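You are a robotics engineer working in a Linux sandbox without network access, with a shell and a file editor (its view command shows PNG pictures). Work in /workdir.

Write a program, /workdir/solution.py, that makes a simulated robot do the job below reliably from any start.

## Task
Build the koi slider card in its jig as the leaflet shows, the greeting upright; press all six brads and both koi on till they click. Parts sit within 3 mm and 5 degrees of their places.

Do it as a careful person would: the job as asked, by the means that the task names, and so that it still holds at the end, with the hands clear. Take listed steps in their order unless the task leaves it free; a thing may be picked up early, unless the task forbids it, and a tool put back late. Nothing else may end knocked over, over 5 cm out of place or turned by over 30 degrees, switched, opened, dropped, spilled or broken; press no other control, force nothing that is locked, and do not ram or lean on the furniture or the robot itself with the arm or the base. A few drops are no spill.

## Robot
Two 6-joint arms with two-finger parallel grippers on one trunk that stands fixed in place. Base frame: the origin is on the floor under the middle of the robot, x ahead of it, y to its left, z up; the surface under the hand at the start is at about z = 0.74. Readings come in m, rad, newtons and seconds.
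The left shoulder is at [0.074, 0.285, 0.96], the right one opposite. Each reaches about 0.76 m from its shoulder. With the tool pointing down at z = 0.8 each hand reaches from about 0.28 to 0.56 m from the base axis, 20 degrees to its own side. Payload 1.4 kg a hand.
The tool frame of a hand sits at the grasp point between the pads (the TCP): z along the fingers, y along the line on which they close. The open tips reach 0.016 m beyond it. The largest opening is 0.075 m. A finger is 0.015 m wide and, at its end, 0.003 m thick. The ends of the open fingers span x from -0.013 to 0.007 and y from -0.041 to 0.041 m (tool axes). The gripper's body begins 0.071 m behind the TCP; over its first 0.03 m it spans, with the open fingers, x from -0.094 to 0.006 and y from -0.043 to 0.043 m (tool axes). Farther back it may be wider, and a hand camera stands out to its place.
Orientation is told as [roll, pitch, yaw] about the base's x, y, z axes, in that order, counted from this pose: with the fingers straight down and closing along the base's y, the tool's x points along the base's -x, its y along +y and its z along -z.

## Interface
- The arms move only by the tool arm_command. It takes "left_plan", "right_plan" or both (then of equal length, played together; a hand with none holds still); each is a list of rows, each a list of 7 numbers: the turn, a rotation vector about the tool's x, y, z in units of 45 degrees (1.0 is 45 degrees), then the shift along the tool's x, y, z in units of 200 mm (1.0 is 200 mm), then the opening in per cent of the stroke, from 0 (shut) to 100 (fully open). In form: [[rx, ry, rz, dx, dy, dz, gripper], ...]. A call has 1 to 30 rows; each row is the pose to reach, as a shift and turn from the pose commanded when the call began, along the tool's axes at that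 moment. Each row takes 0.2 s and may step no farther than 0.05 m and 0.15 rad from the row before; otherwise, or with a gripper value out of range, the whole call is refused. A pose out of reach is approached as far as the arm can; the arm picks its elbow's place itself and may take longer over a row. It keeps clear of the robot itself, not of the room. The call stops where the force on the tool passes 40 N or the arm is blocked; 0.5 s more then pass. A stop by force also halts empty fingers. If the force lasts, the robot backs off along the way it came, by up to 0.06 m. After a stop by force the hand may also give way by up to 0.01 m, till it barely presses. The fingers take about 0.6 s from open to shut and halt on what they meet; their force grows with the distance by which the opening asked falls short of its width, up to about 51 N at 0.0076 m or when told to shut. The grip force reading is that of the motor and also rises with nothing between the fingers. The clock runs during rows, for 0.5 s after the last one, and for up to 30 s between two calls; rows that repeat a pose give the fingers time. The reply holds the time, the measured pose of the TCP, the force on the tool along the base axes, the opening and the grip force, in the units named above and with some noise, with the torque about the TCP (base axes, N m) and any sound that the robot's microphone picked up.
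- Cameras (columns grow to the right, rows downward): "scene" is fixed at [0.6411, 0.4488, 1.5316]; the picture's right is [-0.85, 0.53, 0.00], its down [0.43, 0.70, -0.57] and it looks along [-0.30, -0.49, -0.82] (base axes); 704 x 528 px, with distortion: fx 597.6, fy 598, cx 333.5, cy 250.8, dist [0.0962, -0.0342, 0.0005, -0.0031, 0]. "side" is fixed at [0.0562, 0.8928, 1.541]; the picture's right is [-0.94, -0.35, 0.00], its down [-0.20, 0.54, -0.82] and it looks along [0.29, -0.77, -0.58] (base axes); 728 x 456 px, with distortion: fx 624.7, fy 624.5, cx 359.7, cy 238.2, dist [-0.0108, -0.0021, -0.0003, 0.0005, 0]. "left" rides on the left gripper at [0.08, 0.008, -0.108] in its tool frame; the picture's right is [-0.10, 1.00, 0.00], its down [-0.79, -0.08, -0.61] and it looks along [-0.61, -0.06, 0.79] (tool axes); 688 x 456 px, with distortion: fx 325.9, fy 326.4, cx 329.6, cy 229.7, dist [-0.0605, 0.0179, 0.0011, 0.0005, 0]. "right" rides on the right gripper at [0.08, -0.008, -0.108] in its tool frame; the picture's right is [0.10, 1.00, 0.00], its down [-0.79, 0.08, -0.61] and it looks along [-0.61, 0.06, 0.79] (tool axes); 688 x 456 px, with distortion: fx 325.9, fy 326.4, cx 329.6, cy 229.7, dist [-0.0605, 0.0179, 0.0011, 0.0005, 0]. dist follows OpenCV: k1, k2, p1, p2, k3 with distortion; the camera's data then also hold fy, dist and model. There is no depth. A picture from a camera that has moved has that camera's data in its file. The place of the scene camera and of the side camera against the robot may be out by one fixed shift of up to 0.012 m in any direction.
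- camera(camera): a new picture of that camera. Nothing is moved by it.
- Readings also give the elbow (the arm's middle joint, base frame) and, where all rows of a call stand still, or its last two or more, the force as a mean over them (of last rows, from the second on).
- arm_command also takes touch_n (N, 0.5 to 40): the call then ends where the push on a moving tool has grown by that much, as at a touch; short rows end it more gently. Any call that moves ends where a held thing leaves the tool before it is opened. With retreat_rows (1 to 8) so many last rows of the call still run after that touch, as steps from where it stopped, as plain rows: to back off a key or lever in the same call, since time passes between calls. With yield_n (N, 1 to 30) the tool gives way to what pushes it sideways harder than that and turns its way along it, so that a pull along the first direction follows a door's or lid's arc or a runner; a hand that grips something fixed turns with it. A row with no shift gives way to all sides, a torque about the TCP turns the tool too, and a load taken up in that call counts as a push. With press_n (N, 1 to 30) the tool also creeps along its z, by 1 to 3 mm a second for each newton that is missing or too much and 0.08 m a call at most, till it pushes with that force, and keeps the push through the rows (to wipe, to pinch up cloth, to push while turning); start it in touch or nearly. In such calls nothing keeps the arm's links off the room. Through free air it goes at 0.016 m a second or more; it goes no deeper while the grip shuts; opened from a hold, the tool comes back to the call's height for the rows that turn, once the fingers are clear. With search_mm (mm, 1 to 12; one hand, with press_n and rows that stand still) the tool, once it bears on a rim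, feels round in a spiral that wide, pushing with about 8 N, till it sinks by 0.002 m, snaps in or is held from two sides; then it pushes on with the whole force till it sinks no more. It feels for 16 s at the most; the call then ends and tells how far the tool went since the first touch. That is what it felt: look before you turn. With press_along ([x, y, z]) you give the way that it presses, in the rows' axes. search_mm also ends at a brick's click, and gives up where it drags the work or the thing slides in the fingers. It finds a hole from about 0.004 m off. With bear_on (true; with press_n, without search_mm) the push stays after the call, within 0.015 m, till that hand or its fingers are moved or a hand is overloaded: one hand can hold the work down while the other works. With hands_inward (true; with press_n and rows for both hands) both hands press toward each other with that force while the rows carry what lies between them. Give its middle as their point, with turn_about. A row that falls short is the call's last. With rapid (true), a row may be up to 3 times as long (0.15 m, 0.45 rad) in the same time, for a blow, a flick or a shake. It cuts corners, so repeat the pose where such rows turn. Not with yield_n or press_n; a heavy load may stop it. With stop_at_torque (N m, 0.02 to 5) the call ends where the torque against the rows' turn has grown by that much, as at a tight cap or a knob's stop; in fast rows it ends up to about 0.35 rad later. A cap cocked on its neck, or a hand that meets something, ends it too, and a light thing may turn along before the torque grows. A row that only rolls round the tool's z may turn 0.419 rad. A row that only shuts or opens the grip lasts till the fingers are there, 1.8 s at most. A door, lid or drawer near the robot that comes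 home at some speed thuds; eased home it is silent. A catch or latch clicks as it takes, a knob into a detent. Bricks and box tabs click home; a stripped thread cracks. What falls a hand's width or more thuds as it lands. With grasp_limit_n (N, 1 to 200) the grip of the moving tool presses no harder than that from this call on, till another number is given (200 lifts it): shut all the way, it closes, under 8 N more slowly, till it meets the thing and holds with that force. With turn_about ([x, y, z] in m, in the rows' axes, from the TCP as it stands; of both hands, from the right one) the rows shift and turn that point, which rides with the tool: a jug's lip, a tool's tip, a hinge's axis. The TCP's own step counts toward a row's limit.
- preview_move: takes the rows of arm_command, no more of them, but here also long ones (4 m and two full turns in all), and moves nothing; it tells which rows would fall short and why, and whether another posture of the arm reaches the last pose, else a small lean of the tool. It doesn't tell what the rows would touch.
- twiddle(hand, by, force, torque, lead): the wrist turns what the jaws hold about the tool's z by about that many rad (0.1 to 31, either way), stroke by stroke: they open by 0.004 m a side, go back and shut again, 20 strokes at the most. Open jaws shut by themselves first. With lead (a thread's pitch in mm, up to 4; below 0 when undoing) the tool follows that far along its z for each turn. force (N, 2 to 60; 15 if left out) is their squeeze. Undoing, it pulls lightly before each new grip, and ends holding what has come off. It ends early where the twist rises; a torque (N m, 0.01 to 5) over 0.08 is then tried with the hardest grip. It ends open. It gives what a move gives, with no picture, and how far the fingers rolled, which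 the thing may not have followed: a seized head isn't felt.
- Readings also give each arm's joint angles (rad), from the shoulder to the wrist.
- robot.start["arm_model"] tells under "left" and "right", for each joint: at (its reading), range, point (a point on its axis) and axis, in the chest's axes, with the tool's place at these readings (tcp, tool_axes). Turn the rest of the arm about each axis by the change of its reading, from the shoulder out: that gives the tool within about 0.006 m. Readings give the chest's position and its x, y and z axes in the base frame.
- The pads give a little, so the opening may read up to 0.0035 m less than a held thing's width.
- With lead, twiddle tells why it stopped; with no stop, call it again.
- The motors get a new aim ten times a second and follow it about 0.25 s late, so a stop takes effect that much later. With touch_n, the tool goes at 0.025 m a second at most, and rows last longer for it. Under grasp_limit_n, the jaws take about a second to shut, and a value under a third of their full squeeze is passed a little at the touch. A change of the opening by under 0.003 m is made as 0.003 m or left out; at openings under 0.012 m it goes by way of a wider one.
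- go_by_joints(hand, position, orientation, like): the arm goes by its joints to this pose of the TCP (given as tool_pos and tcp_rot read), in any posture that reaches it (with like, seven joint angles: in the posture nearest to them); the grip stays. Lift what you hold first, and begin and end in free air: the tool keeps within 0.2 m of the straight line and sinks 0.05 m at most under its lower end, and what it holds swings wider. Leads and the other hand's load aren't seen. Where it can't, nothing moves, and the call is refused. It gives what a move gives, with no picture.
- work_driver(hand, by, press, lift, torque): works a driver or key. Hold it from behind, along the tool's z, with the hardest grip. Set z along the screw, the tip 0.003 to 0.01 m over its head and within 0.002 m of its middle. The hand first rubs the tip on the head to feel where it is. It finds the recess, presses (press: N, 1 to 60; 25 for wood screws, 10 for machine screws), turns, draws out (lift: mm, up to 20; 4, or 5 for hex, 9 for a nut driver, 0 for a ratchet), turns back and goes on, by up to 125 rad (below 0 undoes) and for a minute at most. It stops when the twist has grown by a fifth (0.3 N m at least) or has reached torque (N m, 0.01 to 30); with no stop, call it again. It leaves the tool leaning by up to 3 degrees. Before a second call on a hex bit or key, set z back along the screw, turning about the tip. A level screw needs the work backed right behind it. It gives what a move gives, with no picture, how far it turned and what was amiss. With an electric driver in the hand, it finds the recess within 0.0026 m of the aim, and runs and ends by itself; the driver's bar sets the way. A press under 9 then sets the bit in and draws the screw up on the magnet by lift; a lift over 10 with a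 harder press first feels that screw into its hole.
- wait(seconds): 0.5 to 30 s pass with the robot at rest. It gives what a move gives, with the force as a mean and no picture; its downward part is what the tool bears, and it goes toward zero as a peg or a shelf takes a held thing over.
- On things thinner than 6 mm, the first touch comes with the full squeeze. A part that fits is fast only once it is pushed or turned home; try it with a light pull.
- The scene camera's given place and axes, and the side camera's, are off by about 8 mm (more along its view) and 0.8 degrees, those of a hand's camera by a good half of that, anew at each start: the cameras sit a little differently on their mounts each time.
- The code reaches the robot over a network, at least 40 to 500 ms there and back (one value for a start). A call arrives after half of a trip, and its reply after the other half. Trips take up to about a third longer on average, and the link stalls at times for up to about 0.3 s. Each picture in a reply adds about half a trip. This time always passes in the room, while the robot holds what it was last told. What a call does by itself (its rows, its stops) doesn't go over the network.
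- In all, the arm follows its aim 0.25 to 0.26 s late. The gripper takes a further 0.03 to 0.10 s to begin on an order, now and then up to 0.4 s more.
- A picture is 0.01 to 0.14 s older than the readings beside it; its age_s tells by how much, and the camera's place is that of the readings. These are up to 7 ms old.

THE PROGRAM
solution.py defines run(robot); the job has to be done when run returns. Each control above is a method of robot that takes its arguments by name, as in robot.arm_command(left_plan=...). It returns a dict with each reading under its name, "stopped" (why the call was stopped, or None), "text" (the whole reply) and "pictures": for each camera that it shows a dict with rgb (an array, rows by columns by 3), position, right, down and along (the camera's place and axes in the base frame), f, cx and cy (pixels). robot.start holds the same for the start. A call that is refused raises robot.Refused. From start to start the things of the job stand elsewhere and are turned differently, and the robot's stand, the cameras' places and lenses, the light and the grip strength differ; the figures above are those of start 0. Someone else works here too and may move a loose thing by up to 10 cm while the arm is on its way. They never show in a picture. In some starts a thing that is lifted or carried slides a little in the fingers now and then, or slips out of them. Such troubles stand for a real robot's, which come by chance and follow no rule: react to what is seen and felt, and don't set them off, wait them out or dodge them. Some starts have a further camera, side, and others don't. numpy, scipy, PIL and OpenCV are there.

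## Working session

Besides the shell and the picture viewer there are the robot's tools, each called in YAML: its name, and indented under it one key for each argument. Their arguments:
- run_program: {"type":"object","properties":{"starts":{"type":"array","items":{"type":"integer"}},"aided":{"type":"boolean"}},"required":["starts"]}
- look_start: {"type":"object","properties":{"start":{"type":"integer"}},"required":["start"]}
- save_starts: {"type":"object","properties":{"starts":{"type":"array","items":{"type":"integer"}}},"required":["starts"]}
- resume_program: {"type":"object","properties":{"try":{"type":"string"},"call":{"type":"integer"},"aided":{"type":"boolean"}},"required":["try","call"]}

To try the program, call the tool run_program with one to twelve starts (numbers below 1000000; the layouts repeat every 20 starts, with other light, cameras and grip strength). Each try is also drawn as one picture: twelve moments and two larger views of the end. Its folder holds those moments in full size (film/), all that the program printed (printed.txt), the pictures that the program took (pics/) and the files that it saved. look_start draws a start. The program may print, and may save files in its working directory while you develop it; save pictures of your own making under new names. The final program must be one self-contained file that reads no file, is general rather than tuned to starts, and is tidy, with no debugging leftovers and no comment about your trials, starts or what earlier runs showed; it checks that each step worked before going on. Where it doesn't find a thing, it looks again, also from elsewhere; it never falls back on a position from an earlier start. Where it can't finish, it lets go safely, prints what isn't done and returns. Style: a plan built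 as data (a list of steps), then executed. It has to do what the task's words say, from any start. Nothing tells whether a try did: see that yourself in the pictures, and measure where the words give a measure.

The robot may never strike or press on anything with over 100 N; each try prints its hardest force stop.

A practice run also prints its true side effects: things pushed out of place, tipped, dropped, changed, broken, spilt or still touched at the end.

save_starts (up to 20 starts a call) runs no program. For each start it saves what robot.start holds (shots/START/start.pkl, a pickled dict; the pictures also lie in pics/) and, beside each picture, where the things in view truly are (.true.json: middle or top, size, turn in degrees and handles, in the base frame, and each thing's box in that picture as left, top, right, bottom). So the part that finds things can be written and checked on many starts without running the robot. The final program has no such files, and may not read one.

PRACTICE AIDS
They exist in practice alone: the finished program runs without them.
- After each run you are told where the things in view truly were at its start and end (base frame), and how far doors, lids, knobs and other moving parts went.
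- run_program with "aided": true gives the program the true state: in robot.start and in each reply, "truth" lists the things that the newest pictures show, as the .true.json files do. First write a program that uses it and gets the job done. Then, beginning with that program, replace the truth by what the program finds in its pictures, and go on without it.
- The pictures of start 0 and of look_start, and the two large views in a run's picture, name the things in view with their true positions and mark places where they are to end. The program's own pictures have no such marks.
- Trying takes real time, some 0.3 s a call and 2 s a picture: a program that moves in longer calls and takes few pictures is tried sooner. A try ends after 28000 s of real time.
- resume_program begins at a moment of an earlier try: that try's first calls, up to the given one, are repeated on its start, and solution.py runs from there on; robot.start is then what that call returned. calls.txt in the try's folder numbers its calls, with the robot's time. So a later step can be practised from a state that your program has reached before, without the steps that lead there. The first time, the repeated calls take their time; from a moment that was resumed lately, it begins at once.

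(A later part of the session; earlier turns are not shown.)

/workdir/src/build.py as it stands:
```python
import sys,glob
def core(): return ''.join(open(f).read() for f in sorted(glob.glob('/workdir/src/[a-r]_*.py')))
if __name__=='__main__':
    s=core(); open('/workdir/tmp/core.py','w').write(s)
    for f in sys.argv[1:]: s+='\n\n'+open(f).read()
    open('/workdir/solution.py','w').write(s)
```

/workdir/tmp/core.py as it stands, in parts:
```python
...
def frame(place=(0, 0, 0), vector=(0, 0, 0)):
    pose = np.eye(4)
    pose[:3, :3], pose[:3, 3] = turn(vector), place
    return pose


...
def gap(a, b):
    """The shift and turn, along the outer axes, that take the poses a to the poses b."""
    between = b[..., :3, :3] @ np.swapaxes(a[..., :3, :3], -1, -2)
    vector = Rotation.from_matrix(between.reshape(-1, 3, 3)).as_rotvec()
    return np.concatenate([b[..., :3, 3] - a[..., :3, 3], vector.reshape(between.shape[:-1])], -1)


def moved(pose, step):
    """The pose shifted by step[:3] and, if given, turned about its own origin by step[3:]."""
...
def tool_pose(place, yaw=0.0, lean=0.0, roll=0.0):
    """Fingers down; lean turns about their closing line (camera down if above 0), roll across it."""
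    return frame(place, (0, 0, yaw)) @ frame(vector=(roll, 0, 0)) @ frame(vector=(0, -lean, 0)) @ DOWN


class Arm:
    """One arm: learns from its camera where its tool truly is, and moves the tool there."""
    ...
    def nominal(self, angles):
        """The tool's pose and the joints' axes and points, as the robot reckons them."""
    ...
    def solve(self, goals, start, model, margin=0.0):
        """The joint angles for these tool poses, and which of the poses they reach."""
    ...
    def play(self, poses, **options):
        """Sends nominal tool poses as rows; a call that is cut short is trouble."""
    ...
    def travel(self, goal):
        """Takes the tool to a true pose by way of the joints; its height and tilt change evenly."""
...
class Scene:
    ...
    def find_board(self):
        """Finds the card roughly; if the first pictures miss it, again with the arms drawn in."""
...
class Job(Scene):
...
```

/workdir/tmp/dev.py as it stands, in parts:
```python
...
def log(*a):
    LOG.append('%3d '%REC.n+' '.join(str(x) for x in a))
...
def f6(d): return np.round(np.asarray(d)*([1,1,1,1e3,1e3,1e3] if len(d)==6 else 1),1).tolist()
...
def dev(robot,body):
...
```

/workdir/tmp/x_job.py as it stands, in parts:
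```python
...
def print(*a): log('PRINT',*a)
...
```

View /workdir/runs/018_start0/film.png

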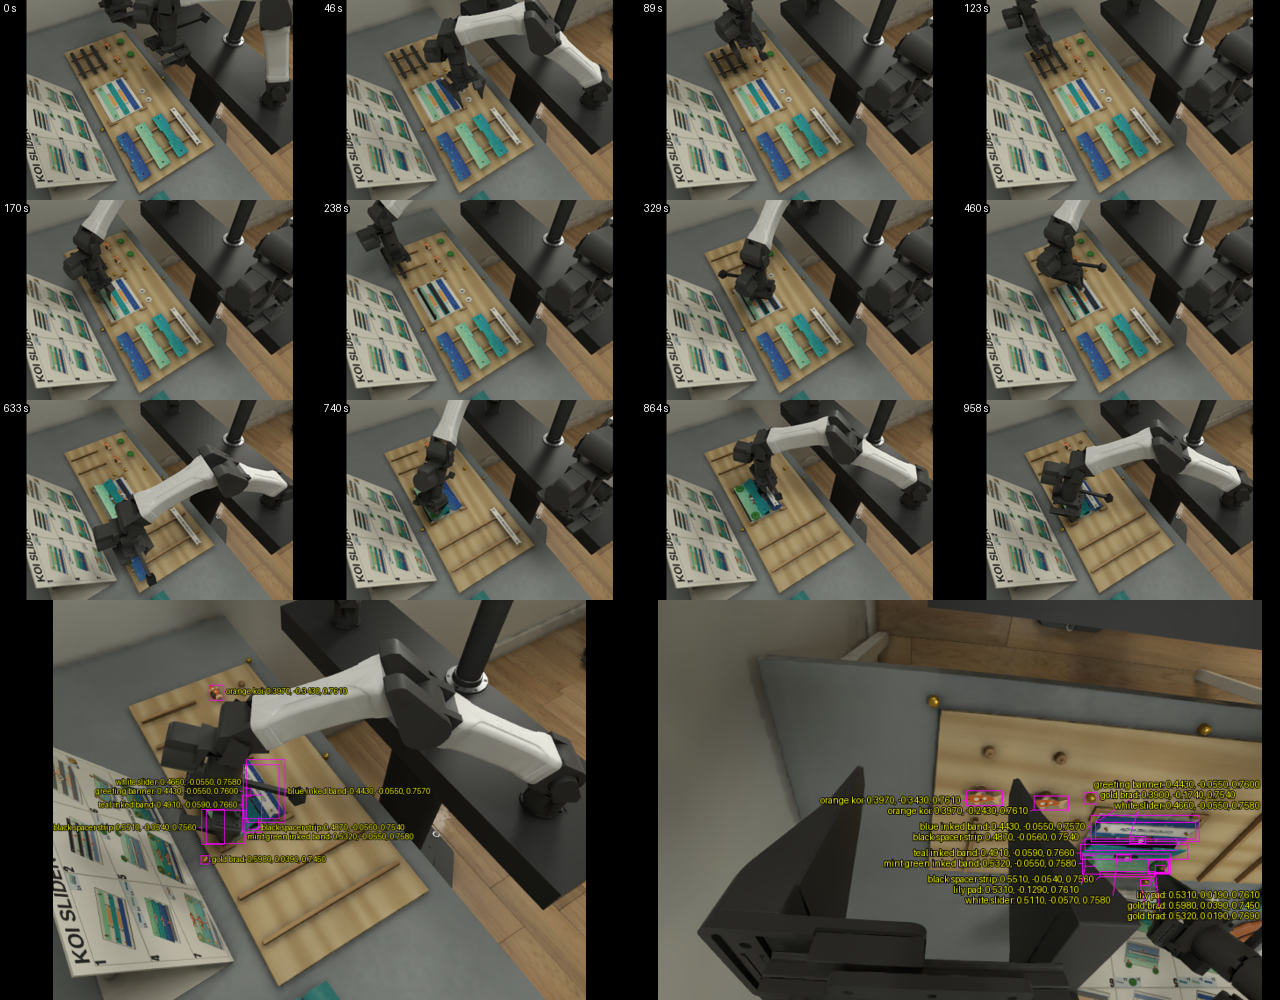

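```bash
cd /workdir/tmp; cat > jl.py <<'E'
import pickle,sys
from core import *
np.set_printoptions(precision=1,suppress=True,linewidth=200)
def load(d):
    start,calls=pickle.load(open(f'../runs/{d}/rec.pkl','rb'))
    class R: pass
    r=R(); r.start=start; arms={s:Arm(r,s) for s in('left','right')}; out=[]
    for n,(name,kw,rep) in enumerate(calls,1):
        if name!='arm_command': continue
        s='left' if 'left_plan' in kw else 'right'; a=arms[s]; row=np.array(kw[s+'_plan'][-1])
        a.command=a.command@frame(row[3:6]*200,row[:3]*np.pi/4); a.reply=rep
        q=a.angles; u=a.solve(a.command[None],q,a.nominal)[0][0]
        out.append((n,s,q,u,np.array(rep[s+'_force']),len(kw[s+'_plan']),a.reading,a.command))
    return out
if __name__=='__main__':
    o=load(sys.argv[1]); lo,hi=int(sys.argv[2]),int(sys.argv[3]); p=None
    for n,s,q,u,F,k,R,C in o:
        if lo<=n<=hi and p is not None:
            print(n,s[0],k,'du',(u-p[1])*1e3,'dq',(q-p[0])*1e3,'u-q',(u-q)*1e3,'F',F)
        p=(q,u)
        if n==lo: print('q',np.degrees(q))
E
python3 jl.py 018_start0 64 90
```

```text
64 r 11 du [ 506.6  179.5 -356.4   69.2    2.7  514.4] dq [ 501.7  172.6 -364.7   78.    -3.1  504.1] u-q [ 2.1  7.2 -6.7  4.   3.8  7. ] F [-0.8 -0.5 -0.6]
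q [ 20.1  62.7  50.7  64.8  81.5 108.4]
66 r 4 du [ 2.7  8.4  1.3 -9.3 -0.5  3.3] dq [ 2.5  7.3  3.5 -9.3 -0.6  2.3] u-q [ 2.3  8.2 -8.9  4.   3.8  8. ] F [-2.3 -1.4  0.3]
67 r 3 du [ 1.1  7.3 -0.4 -6.9  3.7  7.5] dq [  0.4  10.7 -10.    2.7   1.8   8.9] u-q [ 2.9  4.8  0.7 -5.6  5.7  6.6] F [-2.1 -0.4  0.6]
68 r 4 du [  0.9   4.2   9.1 -14.8   2.9   1.4] dq [  1.    6.1   4.6 -12.8   0.7   1.3] u-q [ 2.9  2.9  5.2 -7.7  8.   6.7] F [-0.3 -0.2 -0.3]
69 r 4 du [  0.4   2.9  11.2 -14.8   2.6   0.6] dq [  2.4   0.3  19.2 -21.6  10.1   9.8] u-q [ 0.8  5.5 -2.7 -0.9  0.4 -2.4] F [-0.1  0.2  0.9]
70 r 3 du [-0.6  5.8  2.2 -7.6 -2.3 -5.7] dq [  0.4   2.3   7.1 -11.7  -0.2  -6.3] u-q [-0.2  9.  -7.5  3.2 -1.8 -1.9] F [-5.5 -3.   0.6]
72 r 3 du [ 1.1  4.3 -1.2 -1.8  0.6  0.2] dq [-0.2  4.2 -4.6  0.4 -0.  -0.2] u-q [ 1.1  9.1 -4.1  1.  -1.1 -1.6] F [-1.5 -1.   0.2]
73 r 4 du [-0.1  4.4  3.  -5.2 -2.  -1.2] dq [ -0.    0.3   9.9 -10.3  -0.   -0. ] u-q [  1.1  13.1 -11.1   6.   -3.2  -2.7] F [-1.1 -0.3  0.1]
74 r 3 du [-0.   4.9 -3.4  0.7 -2.  -1.2] dq [ 0.7 10.4 -7.8  4.3 -1.3 -0.3] u-q [ 0.4  7.6 -6.7  2.5 -3.9 -3.6] F [-0.9  0.   0.4]
75 r 3 du [-0.5 -1.3 -1.7  1.7 -1.3 -1. ] dq [ 1.2  0.6 -2.1  2.   1.9  1.2] u-q [-1.4  5.6 -6.3  2.2 -7.1 -5.8] F [ 0.1 -0.2  0.2]
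76 r 3 du [-1.3 -1.7 -0.5  0.7 -2.3 -1.8] dq [ -2.3   1.7  -6.9   4.5 -11.2  -7.4] u-q [-0.4  2.3  0.  -1.6  1.8 -0.3] F [-5.1 -1.7 -0.4]
77 r 2 du [-0.4 -3.   5.3 -3.5  3.2  2.9] dq [-0.5 -1.2  2.3 -1.1 -0.  -0.5] u-q [-0.2  0.4  3.  -4.   5.1  3.2] F [ 0.1  0.  -0.8]
78 r 2 du [-0.  -2.1  3.6 -2.7  3.2  3.3] dq [ -0.3 -11.4  32.1 -24.1   5.3   7.2] u-q [  0.    9.7 -25.4  17.4   3.   -0.8] F [-0.7  0.5 -0.1]
79 r 4 du [  0.5   5.7 -18.6  13.4   0.7  -1.5] dq [  3.   11.4 -45.   33.5   2.2  -1. ] u-q [-2.4  4.   1.1 -2.7  1.5 -1.3] F [ 5.8  1.6 -0.3]
80 r 4 du [ -1.5  -3.2  14.3 -10.6  -0.4  -0.8] dq [ -2.9  -4.   19.8 -14.7   0.6   1. ] u-q [-1.   4.9 -4.4  1.4  0.4 -3.1] F [ 0.5  0.9 -0.6]
81 r 2 du [ 0.6  0.1 -0.5  0.4 -0.7 -1.4] dq [-0.2  2.7 -5.4  4.6 -0.7 -0.5] u-q [-0.2  2.3  0.5 -2.8  0.3 -4. ] F [1.3 0.3 0.5]
82 r 3 du [ 0.8  1.7  5.1 -7.8 -0.4 -1.1] dq [ 0.9  0.3  5.  -7.1  0.6 -0.8] u-q [-0.4  3.6  0.6 -3.5 -0.7 -4.3] F [ 0.  -0.6  0.3]
83 r 3 du [ 0.   2.9  2.5 -5.4  0.   0. ] dq [ 0.5 -0.9  8.2 -9.6 -0.3  0.8] u-q [-0.8  7.4 -5.1  0.7 -0.4 -5.1] F [-2.5 -1.6  0.4]
84 r 3 du [ 0.   2.9  2.4 -5.3  0.   0. ] dq [ 0.  -0.1 -0.1 -2.4 -1.2  0.3] u-q [-0.8 10.4 -2.7 -2.2  0.8 -5.4] F [-0.2  0.1  0.6]
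85 r 3 du [ 0.   3.   2.3 -5.3  0.   0. ] dq [-0.8  0.3  1.9 -5.5 -1.  -1.3] u-q [ 0.  13.1 -2.3 -2.   1.8 -4. ] F [0.7 0.5 1.7]
86 r 3 du [ 0.   3.   2.2 -5.2  0.   0. ] dq [-0.4 -0.1  0.7 -0.6  0.   0.6] u-q [ 0.5 16.3 -0.9 -6.6  1.7 -4.5] F [1.1 0.1 2.1]
87 r 3 du [ 0.   3.1  2.1 -5.2  0.   0. ] dq [ 0.4  0.9 -1.3  0.7 -0.1 -1.7] u-q [  0.2  18.5   2.5 -12.4   1.8  -2.8] F [0.6 1.1 3.1]
88 r 3 du [ 0.   3.1  2.  -5.1  0.   0. ] dq [ 0.2 -0.5  1.3 -1.8  0.3  0.4] u-q [ -0.   22.1   3.2 -15.7   1.5  -3.1] F [-0.4  0.1  2.6]
89 r 3 du [ 0.   3.2  1.9 -5.1  0.   0. ] dq [ 0.1  0.9 -1.4  0.4  0.   0.1] u-q [ -0.1  24.4   6.4 -21.2   1.5  -3.2] F [-0.4 -0.5  3.9]
90 r 3 du [ 0.   3.2  1.8 -5.   0.   0. ] dq [-0.1 -2.8  6.1 -5.8 -0.3  1.2] u-q [  0.1  30.4   2.  -20.5   1.7  -4.4] F [ 0.  -0.9  5.7]
```

```bash
cd /workdir/tmp; cat > x_ctl.py <<'E'
def body(robot):
    S=Job(robot); S.find_board(); a=S.arms[1]
    for place in ((44,0,70),(-60,-60,70)):
        a.travel(tool_pose(place,-np.pi/2,0.17)); log('q',np.degrees(a.angles))
        def go(d,n=2,still=1,tag=''):
            r=a.reading; c=a.command
            a.play([moved(c,np.array(d)*(i+1)/n) for i in range(n)]+[moved(c,d)]*still)
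            log(tag,d,'got',f6(gap(r,a.reading)),'lag',f6(gap(a.command,a.reading)),a.reply['right_force'])
        for i in range(3): go((0,0,0),1,3,'still')
        for i in range(5): go((0,0,-2))
        for i in range(2): go((0,0,0),1,3,'still')
        for i in range(4): go((0,0,1))
        for i in range(2): go((0,0,0),1,3,'still')
        for i in range(4): go((0.5,0,0))
        for i in range(4): go((-0.5,0,0))
        for i in range(2): go((0,0,0),1,3,'still')
        for i in range(3): go((0,0.5,0))
        for i in range(3): go((0,-0.5,0))
        for i in range(2): go((0,0,-10),20,2,'slow'); go((0,0,10),20,2,'slow')
        for i in range(2): go((0,0,-10),2,4,'fast'); go((0,0,10),2,4,'fast')
def run(robot): dev(robot,body)
E
cd ../src; python3 build.py ../tmp/dev.py ../tmp/x_ctl.py
```

```text
(no output)
```

run_program:
  starts: [0]

```text
start 0: the program ran to its end; ended at 153 s after 84 calls; force stops 0; side effects: none; picture: runs/019_start0/film.png
truly, at the start (base frame, m): black spacer strip middle [0.559, -0.3, 0.761], turned -90.0 degrees; black spacer strip middle [0.511, -0.3, 0.761], turned -90.0 degrees; black spacer strip middle [0.463, -0.3, 0.761], turned -90.0 degrees; mint green inked band middle [0.472, 0.19, 0.76], turned -90.0 degrees; teal inked band middle [0.397, 0.19, 0.76], turned -90.0 degrees; blue inked band middle [0.547, 0.19, 0.76], turned -90.0 degrees; greeting banner middle [0.327, 0.19, 0.76], turned -90.0 degrees; lily pad middle [0.327, -0.245, 0.76], turned -90.0 degrees; white slider middle [0.383, -0.036, 0.755], turned -130.0 degrees; lily pad middle [0.327, -0.345, 0.76], turned -90.0 degrees; white slider middle [0.382, 0.015, 0.755], turned 57.0 degrees; orange koi middle [0.397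, -0.242, 0.761], turned -90.0 degrees; orange koi middle [0.397, -0.342, 0.761], turned -90.0 degrees; gold brad middle [0.39, -0.174, 0.754], turned -125.0 degrees; gold brad middle [0.598, 0.039, 0.745], turned -145.0 degrees; gold brad middle [0.313, -0.137, 0.754], turned -117.0 degrees
truly, at the end (base frame, m): black spacer strip middle [0.559, -0.3, 0.761], turned -90.0 degrees; black spacer strip middle [0.511, -0.3, 0.761], turned -90.0 degrees; black spacer strip middle [0.463, -0.3, 0.761], turned -90.0 degrees; mint green inked band middle [0.472, 0.19, 0.76], turned -90.0 degrees; teal inked band middle [0.397, 0.19, 0.76], turned -90.0 degrees; blue inked band middle [0.547, 0.19, 0.76], turned -90.0 degrees; greeting banner middle [0.327, 0.19, 0.76], turned -90.0 degrees; lily pad middle [0.327, -0.245, 0.76], turned -90.0 degrees; white slider middle [0.383, -0.036, 0.755], turned -130.0 degrees; lily pad middle [0.327, -0.345, 0.76], turned -90.0 degrees; white slider middle [0.382, 0.015, 0.755], turned 57.0 degrees; orange koi middle [0.397, -0.242, 0.761], turned -90.0 degrees; orange koi middle [0.397, -0.342, 0.761], turned -90.0 degrees; gold brad middle [0.39, -0.174, 0.754], turned -125.0 degrees; gold brad middle [0.598, 0.039, 0.745], turned -145.0 degrees; gold brad middle [0.313, -0.137, 0.754], turned -117.0 degrees
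```

```bash
cd /workdir; sed -e 's/, / /g' runs/019_start0/log.txt | cut -c1-150 | head -42; cd tmp; python3 jl.py 019_start0 5 32 | cut -c1-170
```

```text
  3 q [ 23.57  69.94  30.02  83.63  98.82 113.6 ]
  4 still (0 0 0) got [-0.1 0.0 -0.1 0.0 0.0 0.0] lag [0.6 -1.0 3.0 4.0 -3.9 4.5] [0.0 -0.3 -0.5]
  5 still (0 0 0) got [0.0 0.0 0.0 0.0 0.0 0.0] lag [0.6 -1.0 3.0 4.0 -3.9 4.5] [-1.8 0.0 0.3]
  6 still (0 0 0) got [0.0 0.0 -0.1 0.0 0.0 0.0] lag [0.6 -1.0 2.9 4.0 -3.9 4.5] [-0.3 -0.1 -0.6]
  7  (0 0 -2) got [0.5 0.4 -1.8 -0.0 1.0 -2.2] lag [1.1 -0.6 3.1 4.0 -3.0 2.3] [0.4 0.3 0.6]
  8  (0 0 -2) got [-0.3 0.2 -2.6 -0.0 0.0 2.0] lag [0.8 -0.4 2.5 4.0 -3.0 4.3] [1.9 1.4 0.1]
  9  (0 0 -2) got [0.1 -0.4 -1.5 -1.0 1.0 -2.2] lag [0.9 -0.8 3.0 3.0 -2.0 2.1] [-0.2 -0.6 0.4]
 10  (0 0 -2) got [-0.4 0.0 -2.1 1.0 0.0 2.0] lag [0.5 -0.8 2.9 4.0 -2.0 4.1] [-0.2 -0.3 0.3]
 11  (0 0 -2) got [-0.1 0.7 -2.0 0.0 -1.0 0.2] lag [0.4 -0.1 2.9 4.0 -3.0 4.3] [6.2 2.1 -1.4]
 12 still (0 0 0) got [0.1 -0.6 -0.6 -1.0 1.0 -0.2] lag [0.5 -0.7 2.3 3.0 -2.0 4.1] [-0.4 0.1 0.3]
 13 still (0 0 0) got [0.0 0.0 0.0 0.0 0.0 0.0] lag [0.5 -0.7 2.3 3.0 -2.0 4.1] [-0.9 -0.7 0.8]
 14  (0 0 1) got [-0.2 0.1 0.0 0.0 0.0 0.0] lag [0.3 -0.6 1.3 3.0 -2.0 4.1] [0.1 0.0 -0.2]
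 15  (0 0 1) got [0.0 0.0 0.0 0.0 0.0 0.0] lag [0.3 -0.6 0.3 3.0 -2.0 4.1] [0.5 -0.7 0.2]
 16  (0 0 1) got [0.0 -0.5 0.8 -0.0 2.0 -0.3] lag [0.3 -1.1 0.1 3.0 0.0 3.8] [-1.3 -0.6 0.1]
 17  (0 0 1) got [-0.4 0.7 0.9 0.0 0.0 0.0] lag [-0.1 -0.4 0.0 3.0 0.0 3.8] [4.4 3.0 0.1]
 18 still (0 0 0) got [-0.1 -0.4 -0.4 -0.0 2.0 -0.3] lag [-0.2 -0.8 -0.4 3.0 2.0 3.5] [1.0 -0.6 -1.1]
 19 still (0 0 0) got [0.0 0.0 0.0 0.0 0.0 0.0] lag [-0.2 -0.8 -0.4 3.0 2.0 3.5] [0.6 0.9 0.5]
 20  (0.5 0 0) got [0.0 0.0 0.0 0.0 0.0 0.0] lag [-0.7 -0.8 -0.4 3.0 2.0 3.5] [-0.2 0.6 1.1]
 21  (0.5 0 0) got [1.8 0.0 2.0 1.0 -4.9 -1.2] lag [0.6 -0.8 1.6 4.0 -3.0 2.3] [0.0 0.5 1.1]
 22  (0.5 0 0) got [0.0 0.0 0.0 0.0 0.0 0.0] lag [0.1 -0.8 1.6 4.0 -3.0 2.3] [-0.3 0.0 0.3]
 23  (0.5 0 0) got [0.5 0.1 0.2 0.0 0.0 0.0] lag [0.1 -0.7 1.8 4.0 -3.0 2.3] [-1.6 -0.8 0.1]
 24  (-0.5 0 0) got [0.0 0.0 0.0 0.0 0.0 0.0] lag [0.6 -0.7 1.8 4.0 -3.0 2.3] [-1.6 -0.7 0.7]
 25  (-0.5 0 0) got [-1.4 -0.5 -2.6 -3.0 4.9 1.2] lag [-0.3 -1.2 -0.8 1.0 2.0 3.5] [-0.7 -0.2 0.0]
 26  (-0.5 0 0) got [0.0 0.0 0.0 0.0 0.0 0.0] lag [0.2 -1.2 -0.8 1.0 2.0 3.5] [-0.5 -0.8 -0.5]
 27  (-0.5 0 0) got [-1.2 -0.2 -1.2 -0.0 1.0 -0.2] lag [-0.5 -1.4 -2.0 1.0 3.0 3.3] [0.2 0.7 0.0]
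 28 still (0 0 0) got [0.0 0.1 0.0 0.0 0.0 0.0] lag [-0.5 -1.3 -2.0 1.0 3.0 3.3] [-0.1 0.4 -0.6]
 29 still (0 0 0) got [0.0 0.0 0.1 0.0 0.0 0.0] lag [-0.5 -1.3 -1.9 1.0 3.0 3.3] [0.4 -0.5 -0.4]
 30  (0 0.5 0) got [0.0 0.0 0.0 0.0 0.0 0.0] lag [-0.5 -1.8 -1.9 1.0 3.0 3.3] [0.3 -0.1 0.3]
 31  (0 0.5 0) got [1.3 1.0 2.4 2.0 -3.0 0.5] lag [0.8 -1.3 0.5 3.0 0.0 3.8] [0.9 -0.3 0.4]
 32  (0 0.5 0) got [0.0 0.6 0.9 0.0 0.0 0.0] lag [0.8 -1.2 1.4 3.0 0.0 3.8] [0.6 0.6 -0.1]
 33  (0 -0.5 0) got [-0.5 -0.3 -1.4 -0.0 2.0 -0.3] lag [0.3 -1.0 0.0 3.0 2.0 3.5] [-0.5 0.5 0.1]
 34  (0 -0.5 0) got [0.1 -0.5 -0.4 0.0 0.0 0.0] lag [0.4 -1.0 -0.4 3.0 2.0 3.5] [0.3 0.5 0.4]
 35  (0 -0.5 0) got [0.0 0.0 0.0 0.0 0.0 0.0] lag [0.4 -0.5 -0.4 3.0 2.0 3.5] [0.3 0.2 0.8]
 36 slow (0 0 -10) got [-0.4 -0.1 -8.2 0.0 -3.9 -1.3] lag [0.0 -0.6 1.4 3.0 -2.0 2.1] [0.2 -0.4 0.0]
 37 slow (0 0 10) got [-1.0 -0.5 6.0 -2.0 5.9 1.0] lag [-1.0 -1.1 -2.6 1.0 3.9 3.1] [0.8 1.2 -0.8]
 38 slow (0 0 -10) got [1.8 1.0 -5.0 3.0 -6.9 -0.8] lag [0.8 -0.1 2.4 4.0 -3.0 2.3] [-0.5 -0.5 0.1]
 39 slow (0 0 10) got [-0.7 -0.9 5.8 -3.0 4.9 1.2] lag [0.1 -1.0 -1.8 1.0 2.0 3.5] [-0.4 -0.8 -0.9]
 40 fast (0 0 -10) got [-0.2 0.4 -7.1 1.0 -2.0 0.3] lag [-0.1 -0.6 1.1 2.0 0.0 3.8] [-0.6 0.2 0.1]
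 41 fast (0 0 10) got [-1.4 -0.5 5.4 -3.0 6.9 -1.2] lag [-1.5 -1.1 -3.5 -1.0 6.9 2.6] [-0.6 0.1 -0.4]
 42 fast (0 0 -10) got [1.4 0.4 -5.6 4.0 -8.9 -0.5] lag [-0.1 -0.7 0.9 3.0 -2.0 2.1] [-0.3 0.3 0.3]
 43 fast (0 0 10) got [-0.7 -0.1 6.6 -2.0 4.9 1.2] lag [-0.8 -0.8 -2.5 1.0 3.0 3.3] [0.2 -0.6 0.3]
 44 q [ 21.93  35.98  93.9   54.    98.88 112.03]
5 r 4 du [-0.  0. -0.  0. -0. -0.] dq [0. 0. 0. 0. 0. 0.] u-q [  3.   13.2 -14.3   7.6   1.6   7.7] F [-1.8  0.   0.3]
q [ 23.6  69.9  30.2  83.5  98.8 113.6]
6 r 4 du [-0. -0.  0. -0. -0. -0.] dq [-0.  -0.1  0.6 -0.5 -0.  -0. ] u-q [  3.   13.2 -14.9   8.1   1.6   7.7] F [-0.3 -0.1 -0.6]
7 r 3 du [-0.  -1.7 11.3 -9.6 -0.  -0. ] dq [  0.2   9.8 -12.2   3.7  -0.5   2.4] u-q [ 2.8  1.8  8.6 -5.3  2.1  5.3] F [0.4 0.3 0.6]
8 r 3 du [-0.  -1.4 10.7 -9.3 -0.  -0. ] dq [  0.6  -4.5  19.3 -15.    0.1  -1.5] u-q [ 2.2  4.9 -0.   0.4  2.   6.7] F [1.9 1.4 0.1]
9 r 3 du [ 0.  -1.1 10.1 -9.   0.   0. ] dq [-0.6  2.1  1.7 -2.3  0.4  1.6] u-q [ 2.8  1.7  8.4 -6.3  1.6  5.1] F [-0.2 -0.6  0.4]
10 r 3 du [ 0.  -0.8  9.6 -8.8  0.   0. ] dq [ -0.   -6.8  21.9 -15.8  -0.8  -2.1] u-q [ 2.8  7.7 -3.9  0.8  2.4  7.2] F [-0.2 -0.3  0.3]
11 r 3 du [-0.  -0.6  9.1 -8.5 -0.  -0. ] dq [ 1.5 -0.9  9.7 -9.5  0.3  1.3] u-q [ 1.4  8.  -4.5  1.7  2.1  5.9] F [ 6.2  2.1 -1.4]
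12 r 4 du [ 0.  0. -0.  0.  0.  0.] dq [-1.   1.7 -1.1  0.5  0.6 -0.8] u-q [ 2.3  6.3 -3.4  1.2  1.5  6.7] F [-0.4  0.1  0.3]
13 r 4 du [ 0.  0. -0.  0.  0.  0.] dq [0. 0. 0. 0. 0. 0.] u-q [ 2.3  6.3 -3.4  1.2  1.5  6.7] F [-0.9 -0.7  0.8]
14 r 3 du [ 0.   0.3 -4.5  4.2  0.   0. ] dq [ 0.3 -1.6  3.2 -1.6 -0.   0.3] u-q [  2.    8.2 -11.2   7.    1.5   6.3] F [ 0.1  0.  -0.2]
15 r 3 du [-0.   0.3 -4.6  4.3 -0.  -0. ] dq [0. 0. 0. 0. 0. 0.] u-q [  2.    8.5 -15.8  11.3   1.5   6.3] F [ 0.5 -0.7  0.2]
16 r 3 du [ 0.   0.4 -4.7  4.4  0.   0. ] dq [-1.1  2.9 -9.   7.7 -0.7 -0.9] u-q [  3.1   5.9 -11.5   7.9   2.3   7.2] F [-1.3 -0.6  0.1]
17 r 3 du [-0.   0.4 -4.9  4.4 -0.  -0. ] dq [ 1.6 -0.5 -2.6  3.3 -0.1  1.6] u-q [  1.6   6.9 -13.8   9.    2.4   5.6] F [4.4 3.  0.1]
18 r 4 du [ 0.  0. -0.  0.  0.  0.] dq [-0.9  2.  -2.4  2.1 -0.7 -0.6] u-q [  2.5   4.9 -11.4   6.9   3.1   6.2] F [ 1.  -0.6 -1.1]
19 r 4 du [ 0. -0.  0. -0.  0.  0.] dq [0. 0. 0. 0. 0. 0.] u-q [  2.5   4.9 -11.4   6.9   3.1   6.2] F [0.6 0.9 0.5]
20 r 3 du [ -0.4   5.8 -11.6   5.7   0.   -0.4] dq [0. 0. 0. 0. 0. 0.] u-q [  2.1  10.7 -23.   12.6   3.1   5.9] F [-0.2  0.6  1.1]
21 r 3 du [ -0.4   6.1 -12.1   5.9   0.   -0.4] dq [ -1.    6.4 -20.6   9.3   1.    0.2] u-q [  2.7  10.4 -14.5   9.2   2.1   5.3] F [0.  0.5 1.1]
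22 r 3 du [ -0.4   6.3 -12.6   6.2   0.   -0.4] dq [0. 0. 0. 0. 0. 0.] u-q [  2.3  16.7 -27.1  15.4   2.2   4.9] F [-0.3  0.   0.3]
23 r 3 du [ -0.4   6.6 -13.2   6.5   0.   -0.4] dq [ -0.2   6.7 -14.2   7.4   0.   -0.2] u-q [  2.2  16.6 -26.1  14.5   2.2   4.7] F [-1.6 -0.8  0.1]
24 r 3 du [ 0.4 -6.6 13.2 -6.5 -0.   0.4] dq [0. 0. 0. 0. 0. 0.] u-q [  2.6  10.  -12.9   8.    2.2   5.1] F [-1.6 -0.7  0.7]
25 r 3 du [ 0.4 -6.3 12.6 -6.2 -0.   0.4] dq [ 0.4 -2.6 15.3 -7.2  0.8 -0.7] u-q [  2.5   6.2 -15.6   8.9   1.3   6.1] F [-0.7 -0.2  0. ]
26 r 3 du [ 0.4 -6.1 12.1 -5.9 -0.   0.4] dq [0. 0. 0. 0. 0. 0.] u-q [ 2.9  0.2 -3.6  3.   1.3  6.5] F [-0.5 -0.8 -0.5]
27 r 3 du [ 0.4 -5.8 11.6 -5.7 -0.   0.4] dq [  0.4 -12.3  29.2 -15.9  -0.4   0.6] u-q [  2.8   6.6 -21.1  13.2   1.7   6.3] F [0.2 0.7 0. ]
28 r 4 du [ 0.  0. -0.  0.  0.  0.] dq [ 0.2  0.5 -1.   0.5 -0.   0.2] u-q [  2.7   6.1 -20.2  12.7   1.7   6.2] F [-0.1  0.4 -0.6]
29 r 4 du [ 0.  0. -0.  0.  0.  0.] dq [-0.   0.  -0.5  0.4 -0.  -0. ] u-q [  2.7   6.1 -19.7  12.3   1.7   6.2] F [ 0.4 -0.5 -0.4]
30 r 3 du [ 0.9  2.7 -5.4  2.8 -0.1  0.9] dq [-0. -0.  0. -0. -0. -0.] u-q [  3.5   8.8 -25.1  15.1   1.6   7. ] F [ 0.3 -0.1  0.3]
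31 r 3 du [ 0.9  2.7 -5.5  2.9 -0.1  0.9] dq [  0.5  10.2 -29.7  16.   -0.7  -0. ] u-q [ 3.9  1.3 -0.8  1.9  2.2  7.9] F [ 0.9 -0.3  0.4]
32 r 3 du [ 0.9  2.8 -5.6  2.9 -0.1  0.9] dq [  1.1   3.9 -11.4   7.6  -0.1   1.1] u-q [ 3.7  0.2  5.  -2.8  2.2  7.8] F [ 0.6  0.6 -0.1]
```

```bash
cd /workdir/tmp; cat > jk.py <<'E'
from jl import *
start,calls=pickle.load(open('../runs/018_start0/rec.pkl','rb'))
class R: pass
r=R(); r.start=start; A={s:Arm(r,s) for s in('left','right')}
np.set_printoptions(precision=2)
for n,s,q,u,F,k,Rd,C in load('018_start0'):
    if n in (90,421,675,678,681,683,685,687,688,689,690):
        a=A[s]; T,ax,pt=a.nominal(q[None]); M=np.array(calls[n-1][2][s+'_moment'])
        J=np.c_[np.cross(ax[0],T[0,:3,3]-pt[0])/1000,ax[0]]; tau=-J@np.r_[F,M]
        print(n,'u-q',((u-q)*1e3).round(0),'tau',tau,'K',(tau/(u-q)).round(0),'M',M,'q',np.degrees(q).round(0))
print(calls[688][2]['text'])
E
python3 jk.py
```

```text
90 u-q [  0.  30.   2. -20.   2.  -4.] tau [ 0.48  2.71  1.31 -0.07  0.03 -0.07] K [5993.   89.  649.    3.   15.   15.] M [-0.24  0.05 -0.06] q [ 20.  65.  53.  60.  82. 109.]
421 u-q [ -0.  22.  13. -28.  -4.   3.] tau [ 0.11  2.49  1.35  0.14 -0.02  0.01] K [-1751.   114.   107.    -5.     4.     2.] M [0.11 0.03 0.  ] q [ 36.  63.  53.  48.  72. -52.]
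675 u-q [ -2.  28.  -2. -10.  -2.  -5.] tau [ 0.2   1.74  1.1   0.27 -0.07 -0.  ] K [ -94.   62. -627.  -28.   44.    0.] M [0.06 0.06 0.02] q [31. 61. 58. 38. 89.  1.]
678 u-q [ -1.  38.   3. -22.  -1.  -3.] tau [-0.07  3.3   1.74  0.16  0.05  0.02] K [ 84.  88. 578.  -7. -43.  -5.] M [ 0.08  0.12 -0.03] q [31. 61. 58. 37. 89.  1.]
681 u-q [ -0.  50.  12. -41.  -2.  -3.] tau [-0.29  4.52  2.06 -0.12  0.14 -0.07] K [790.  90. 178.   3. -71.  25.] M [0.07 0.14 0.03] q [31. 61. 58. 37. 89.  1.]
683 u-q [ -0.  60.  15. -55.  -2.  -3.] tau [-0.13  4.75  1.97 -0.29  0.07 -0.04] K [1274.   80.  128.    5.  -40.   14.] M [0.05 0.06 0.02] q [31. 61. 58. 37. 89.  1.]
685 u-q [ -2.  69.  20. -69.  -3.  -5.] tau [ 0.11  4.49  1.22 -0.97  0.   -0.01] K [-52.  65.  62.  14.  -1.   2.] M [0.06 0.08 0.01] q [31. 61. 58. 37. 89.  1.]
687 u-q [ -1.  82.  18. -78.  -2.  -4.] tau [-0.23  6.88  2.82 -0.44  0.1  -0.05] K [186.  84. 158.   6. -44.  14.] M [0.08 0.07 0.03] q [31. 61. 58. 37. 89.  1.]
688 u-q [ -1.  87.  19. -84.  -2.  -3.] tau [ 0.13  6.49  2.75 -0.35 -0.01  0.03] K [-138.   74.  147.    4.    3.   -8.] M [ 0.11  0.12 -0.02] q [31. 61. 58. 37. 89.  1.]
689 u-q [ -1.  92.  21. -91.  -2.  -4.] tau [ 0.08  6.57  2.21 -0.96  0.03 -0.05] K [-58.  72. 107.  11. -13.  13.] M [0.09 0.14 0.04] q [31. 61. 58. 37. 89.  1.]
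690 u-q [-2. 23. -5.  2. -3. -4.] tau [-0.34  1.23  1.09  0.54  0.12 -0.08] K [ 181.   54. -200.  228.  -48.   18.] M [-0.01  0.02  0.04] q [31. 61. 58. 37. 89.  1.]
time: 953.0
left_tool_pos: [0.5304, 0.0126, 0.7826]
left_tcp_rot: [-0.031, -0.417, -0.52]
left_force: [-5.9, 3.7, 15.0]
left_moment: [0.09, 0.14, 0.04]
left_width: 0.013
left_grasp_force: 29.6
left_joint angles: [0.539, 1.065, 0.0, 1.018, 0.641, 1.546, 0.017]
left_elbow: [0.2749, 0.1709, 1.0879]
right_tool_pos: [0.2299, -0.4162, 0.9942]
right_tcp_rot: [-0.004, 0.054, 0.023]
right_force: [0.7, 0.4, -0.6]
right_moment: [0.04, -0.01, -0.02]
right_width: 0.0749
right_grasp_force: 0.1
right_joint angles: [-0.475, -0.068, 0.0, 1.847, 1.41, 1.6, -0.497]
right_elbow: [0.0619, -0.301, 1.223]
left joints allow a turn about the tool's z of: [2.094, -2.094]
chest position: [-0.0003, 0.0002, 0.96]
chest axes: [[1.0, 0.0, 0.0004], [0.0, 1.0, -0.0001], [-0.0004, 0.0001, 1.0]]
```

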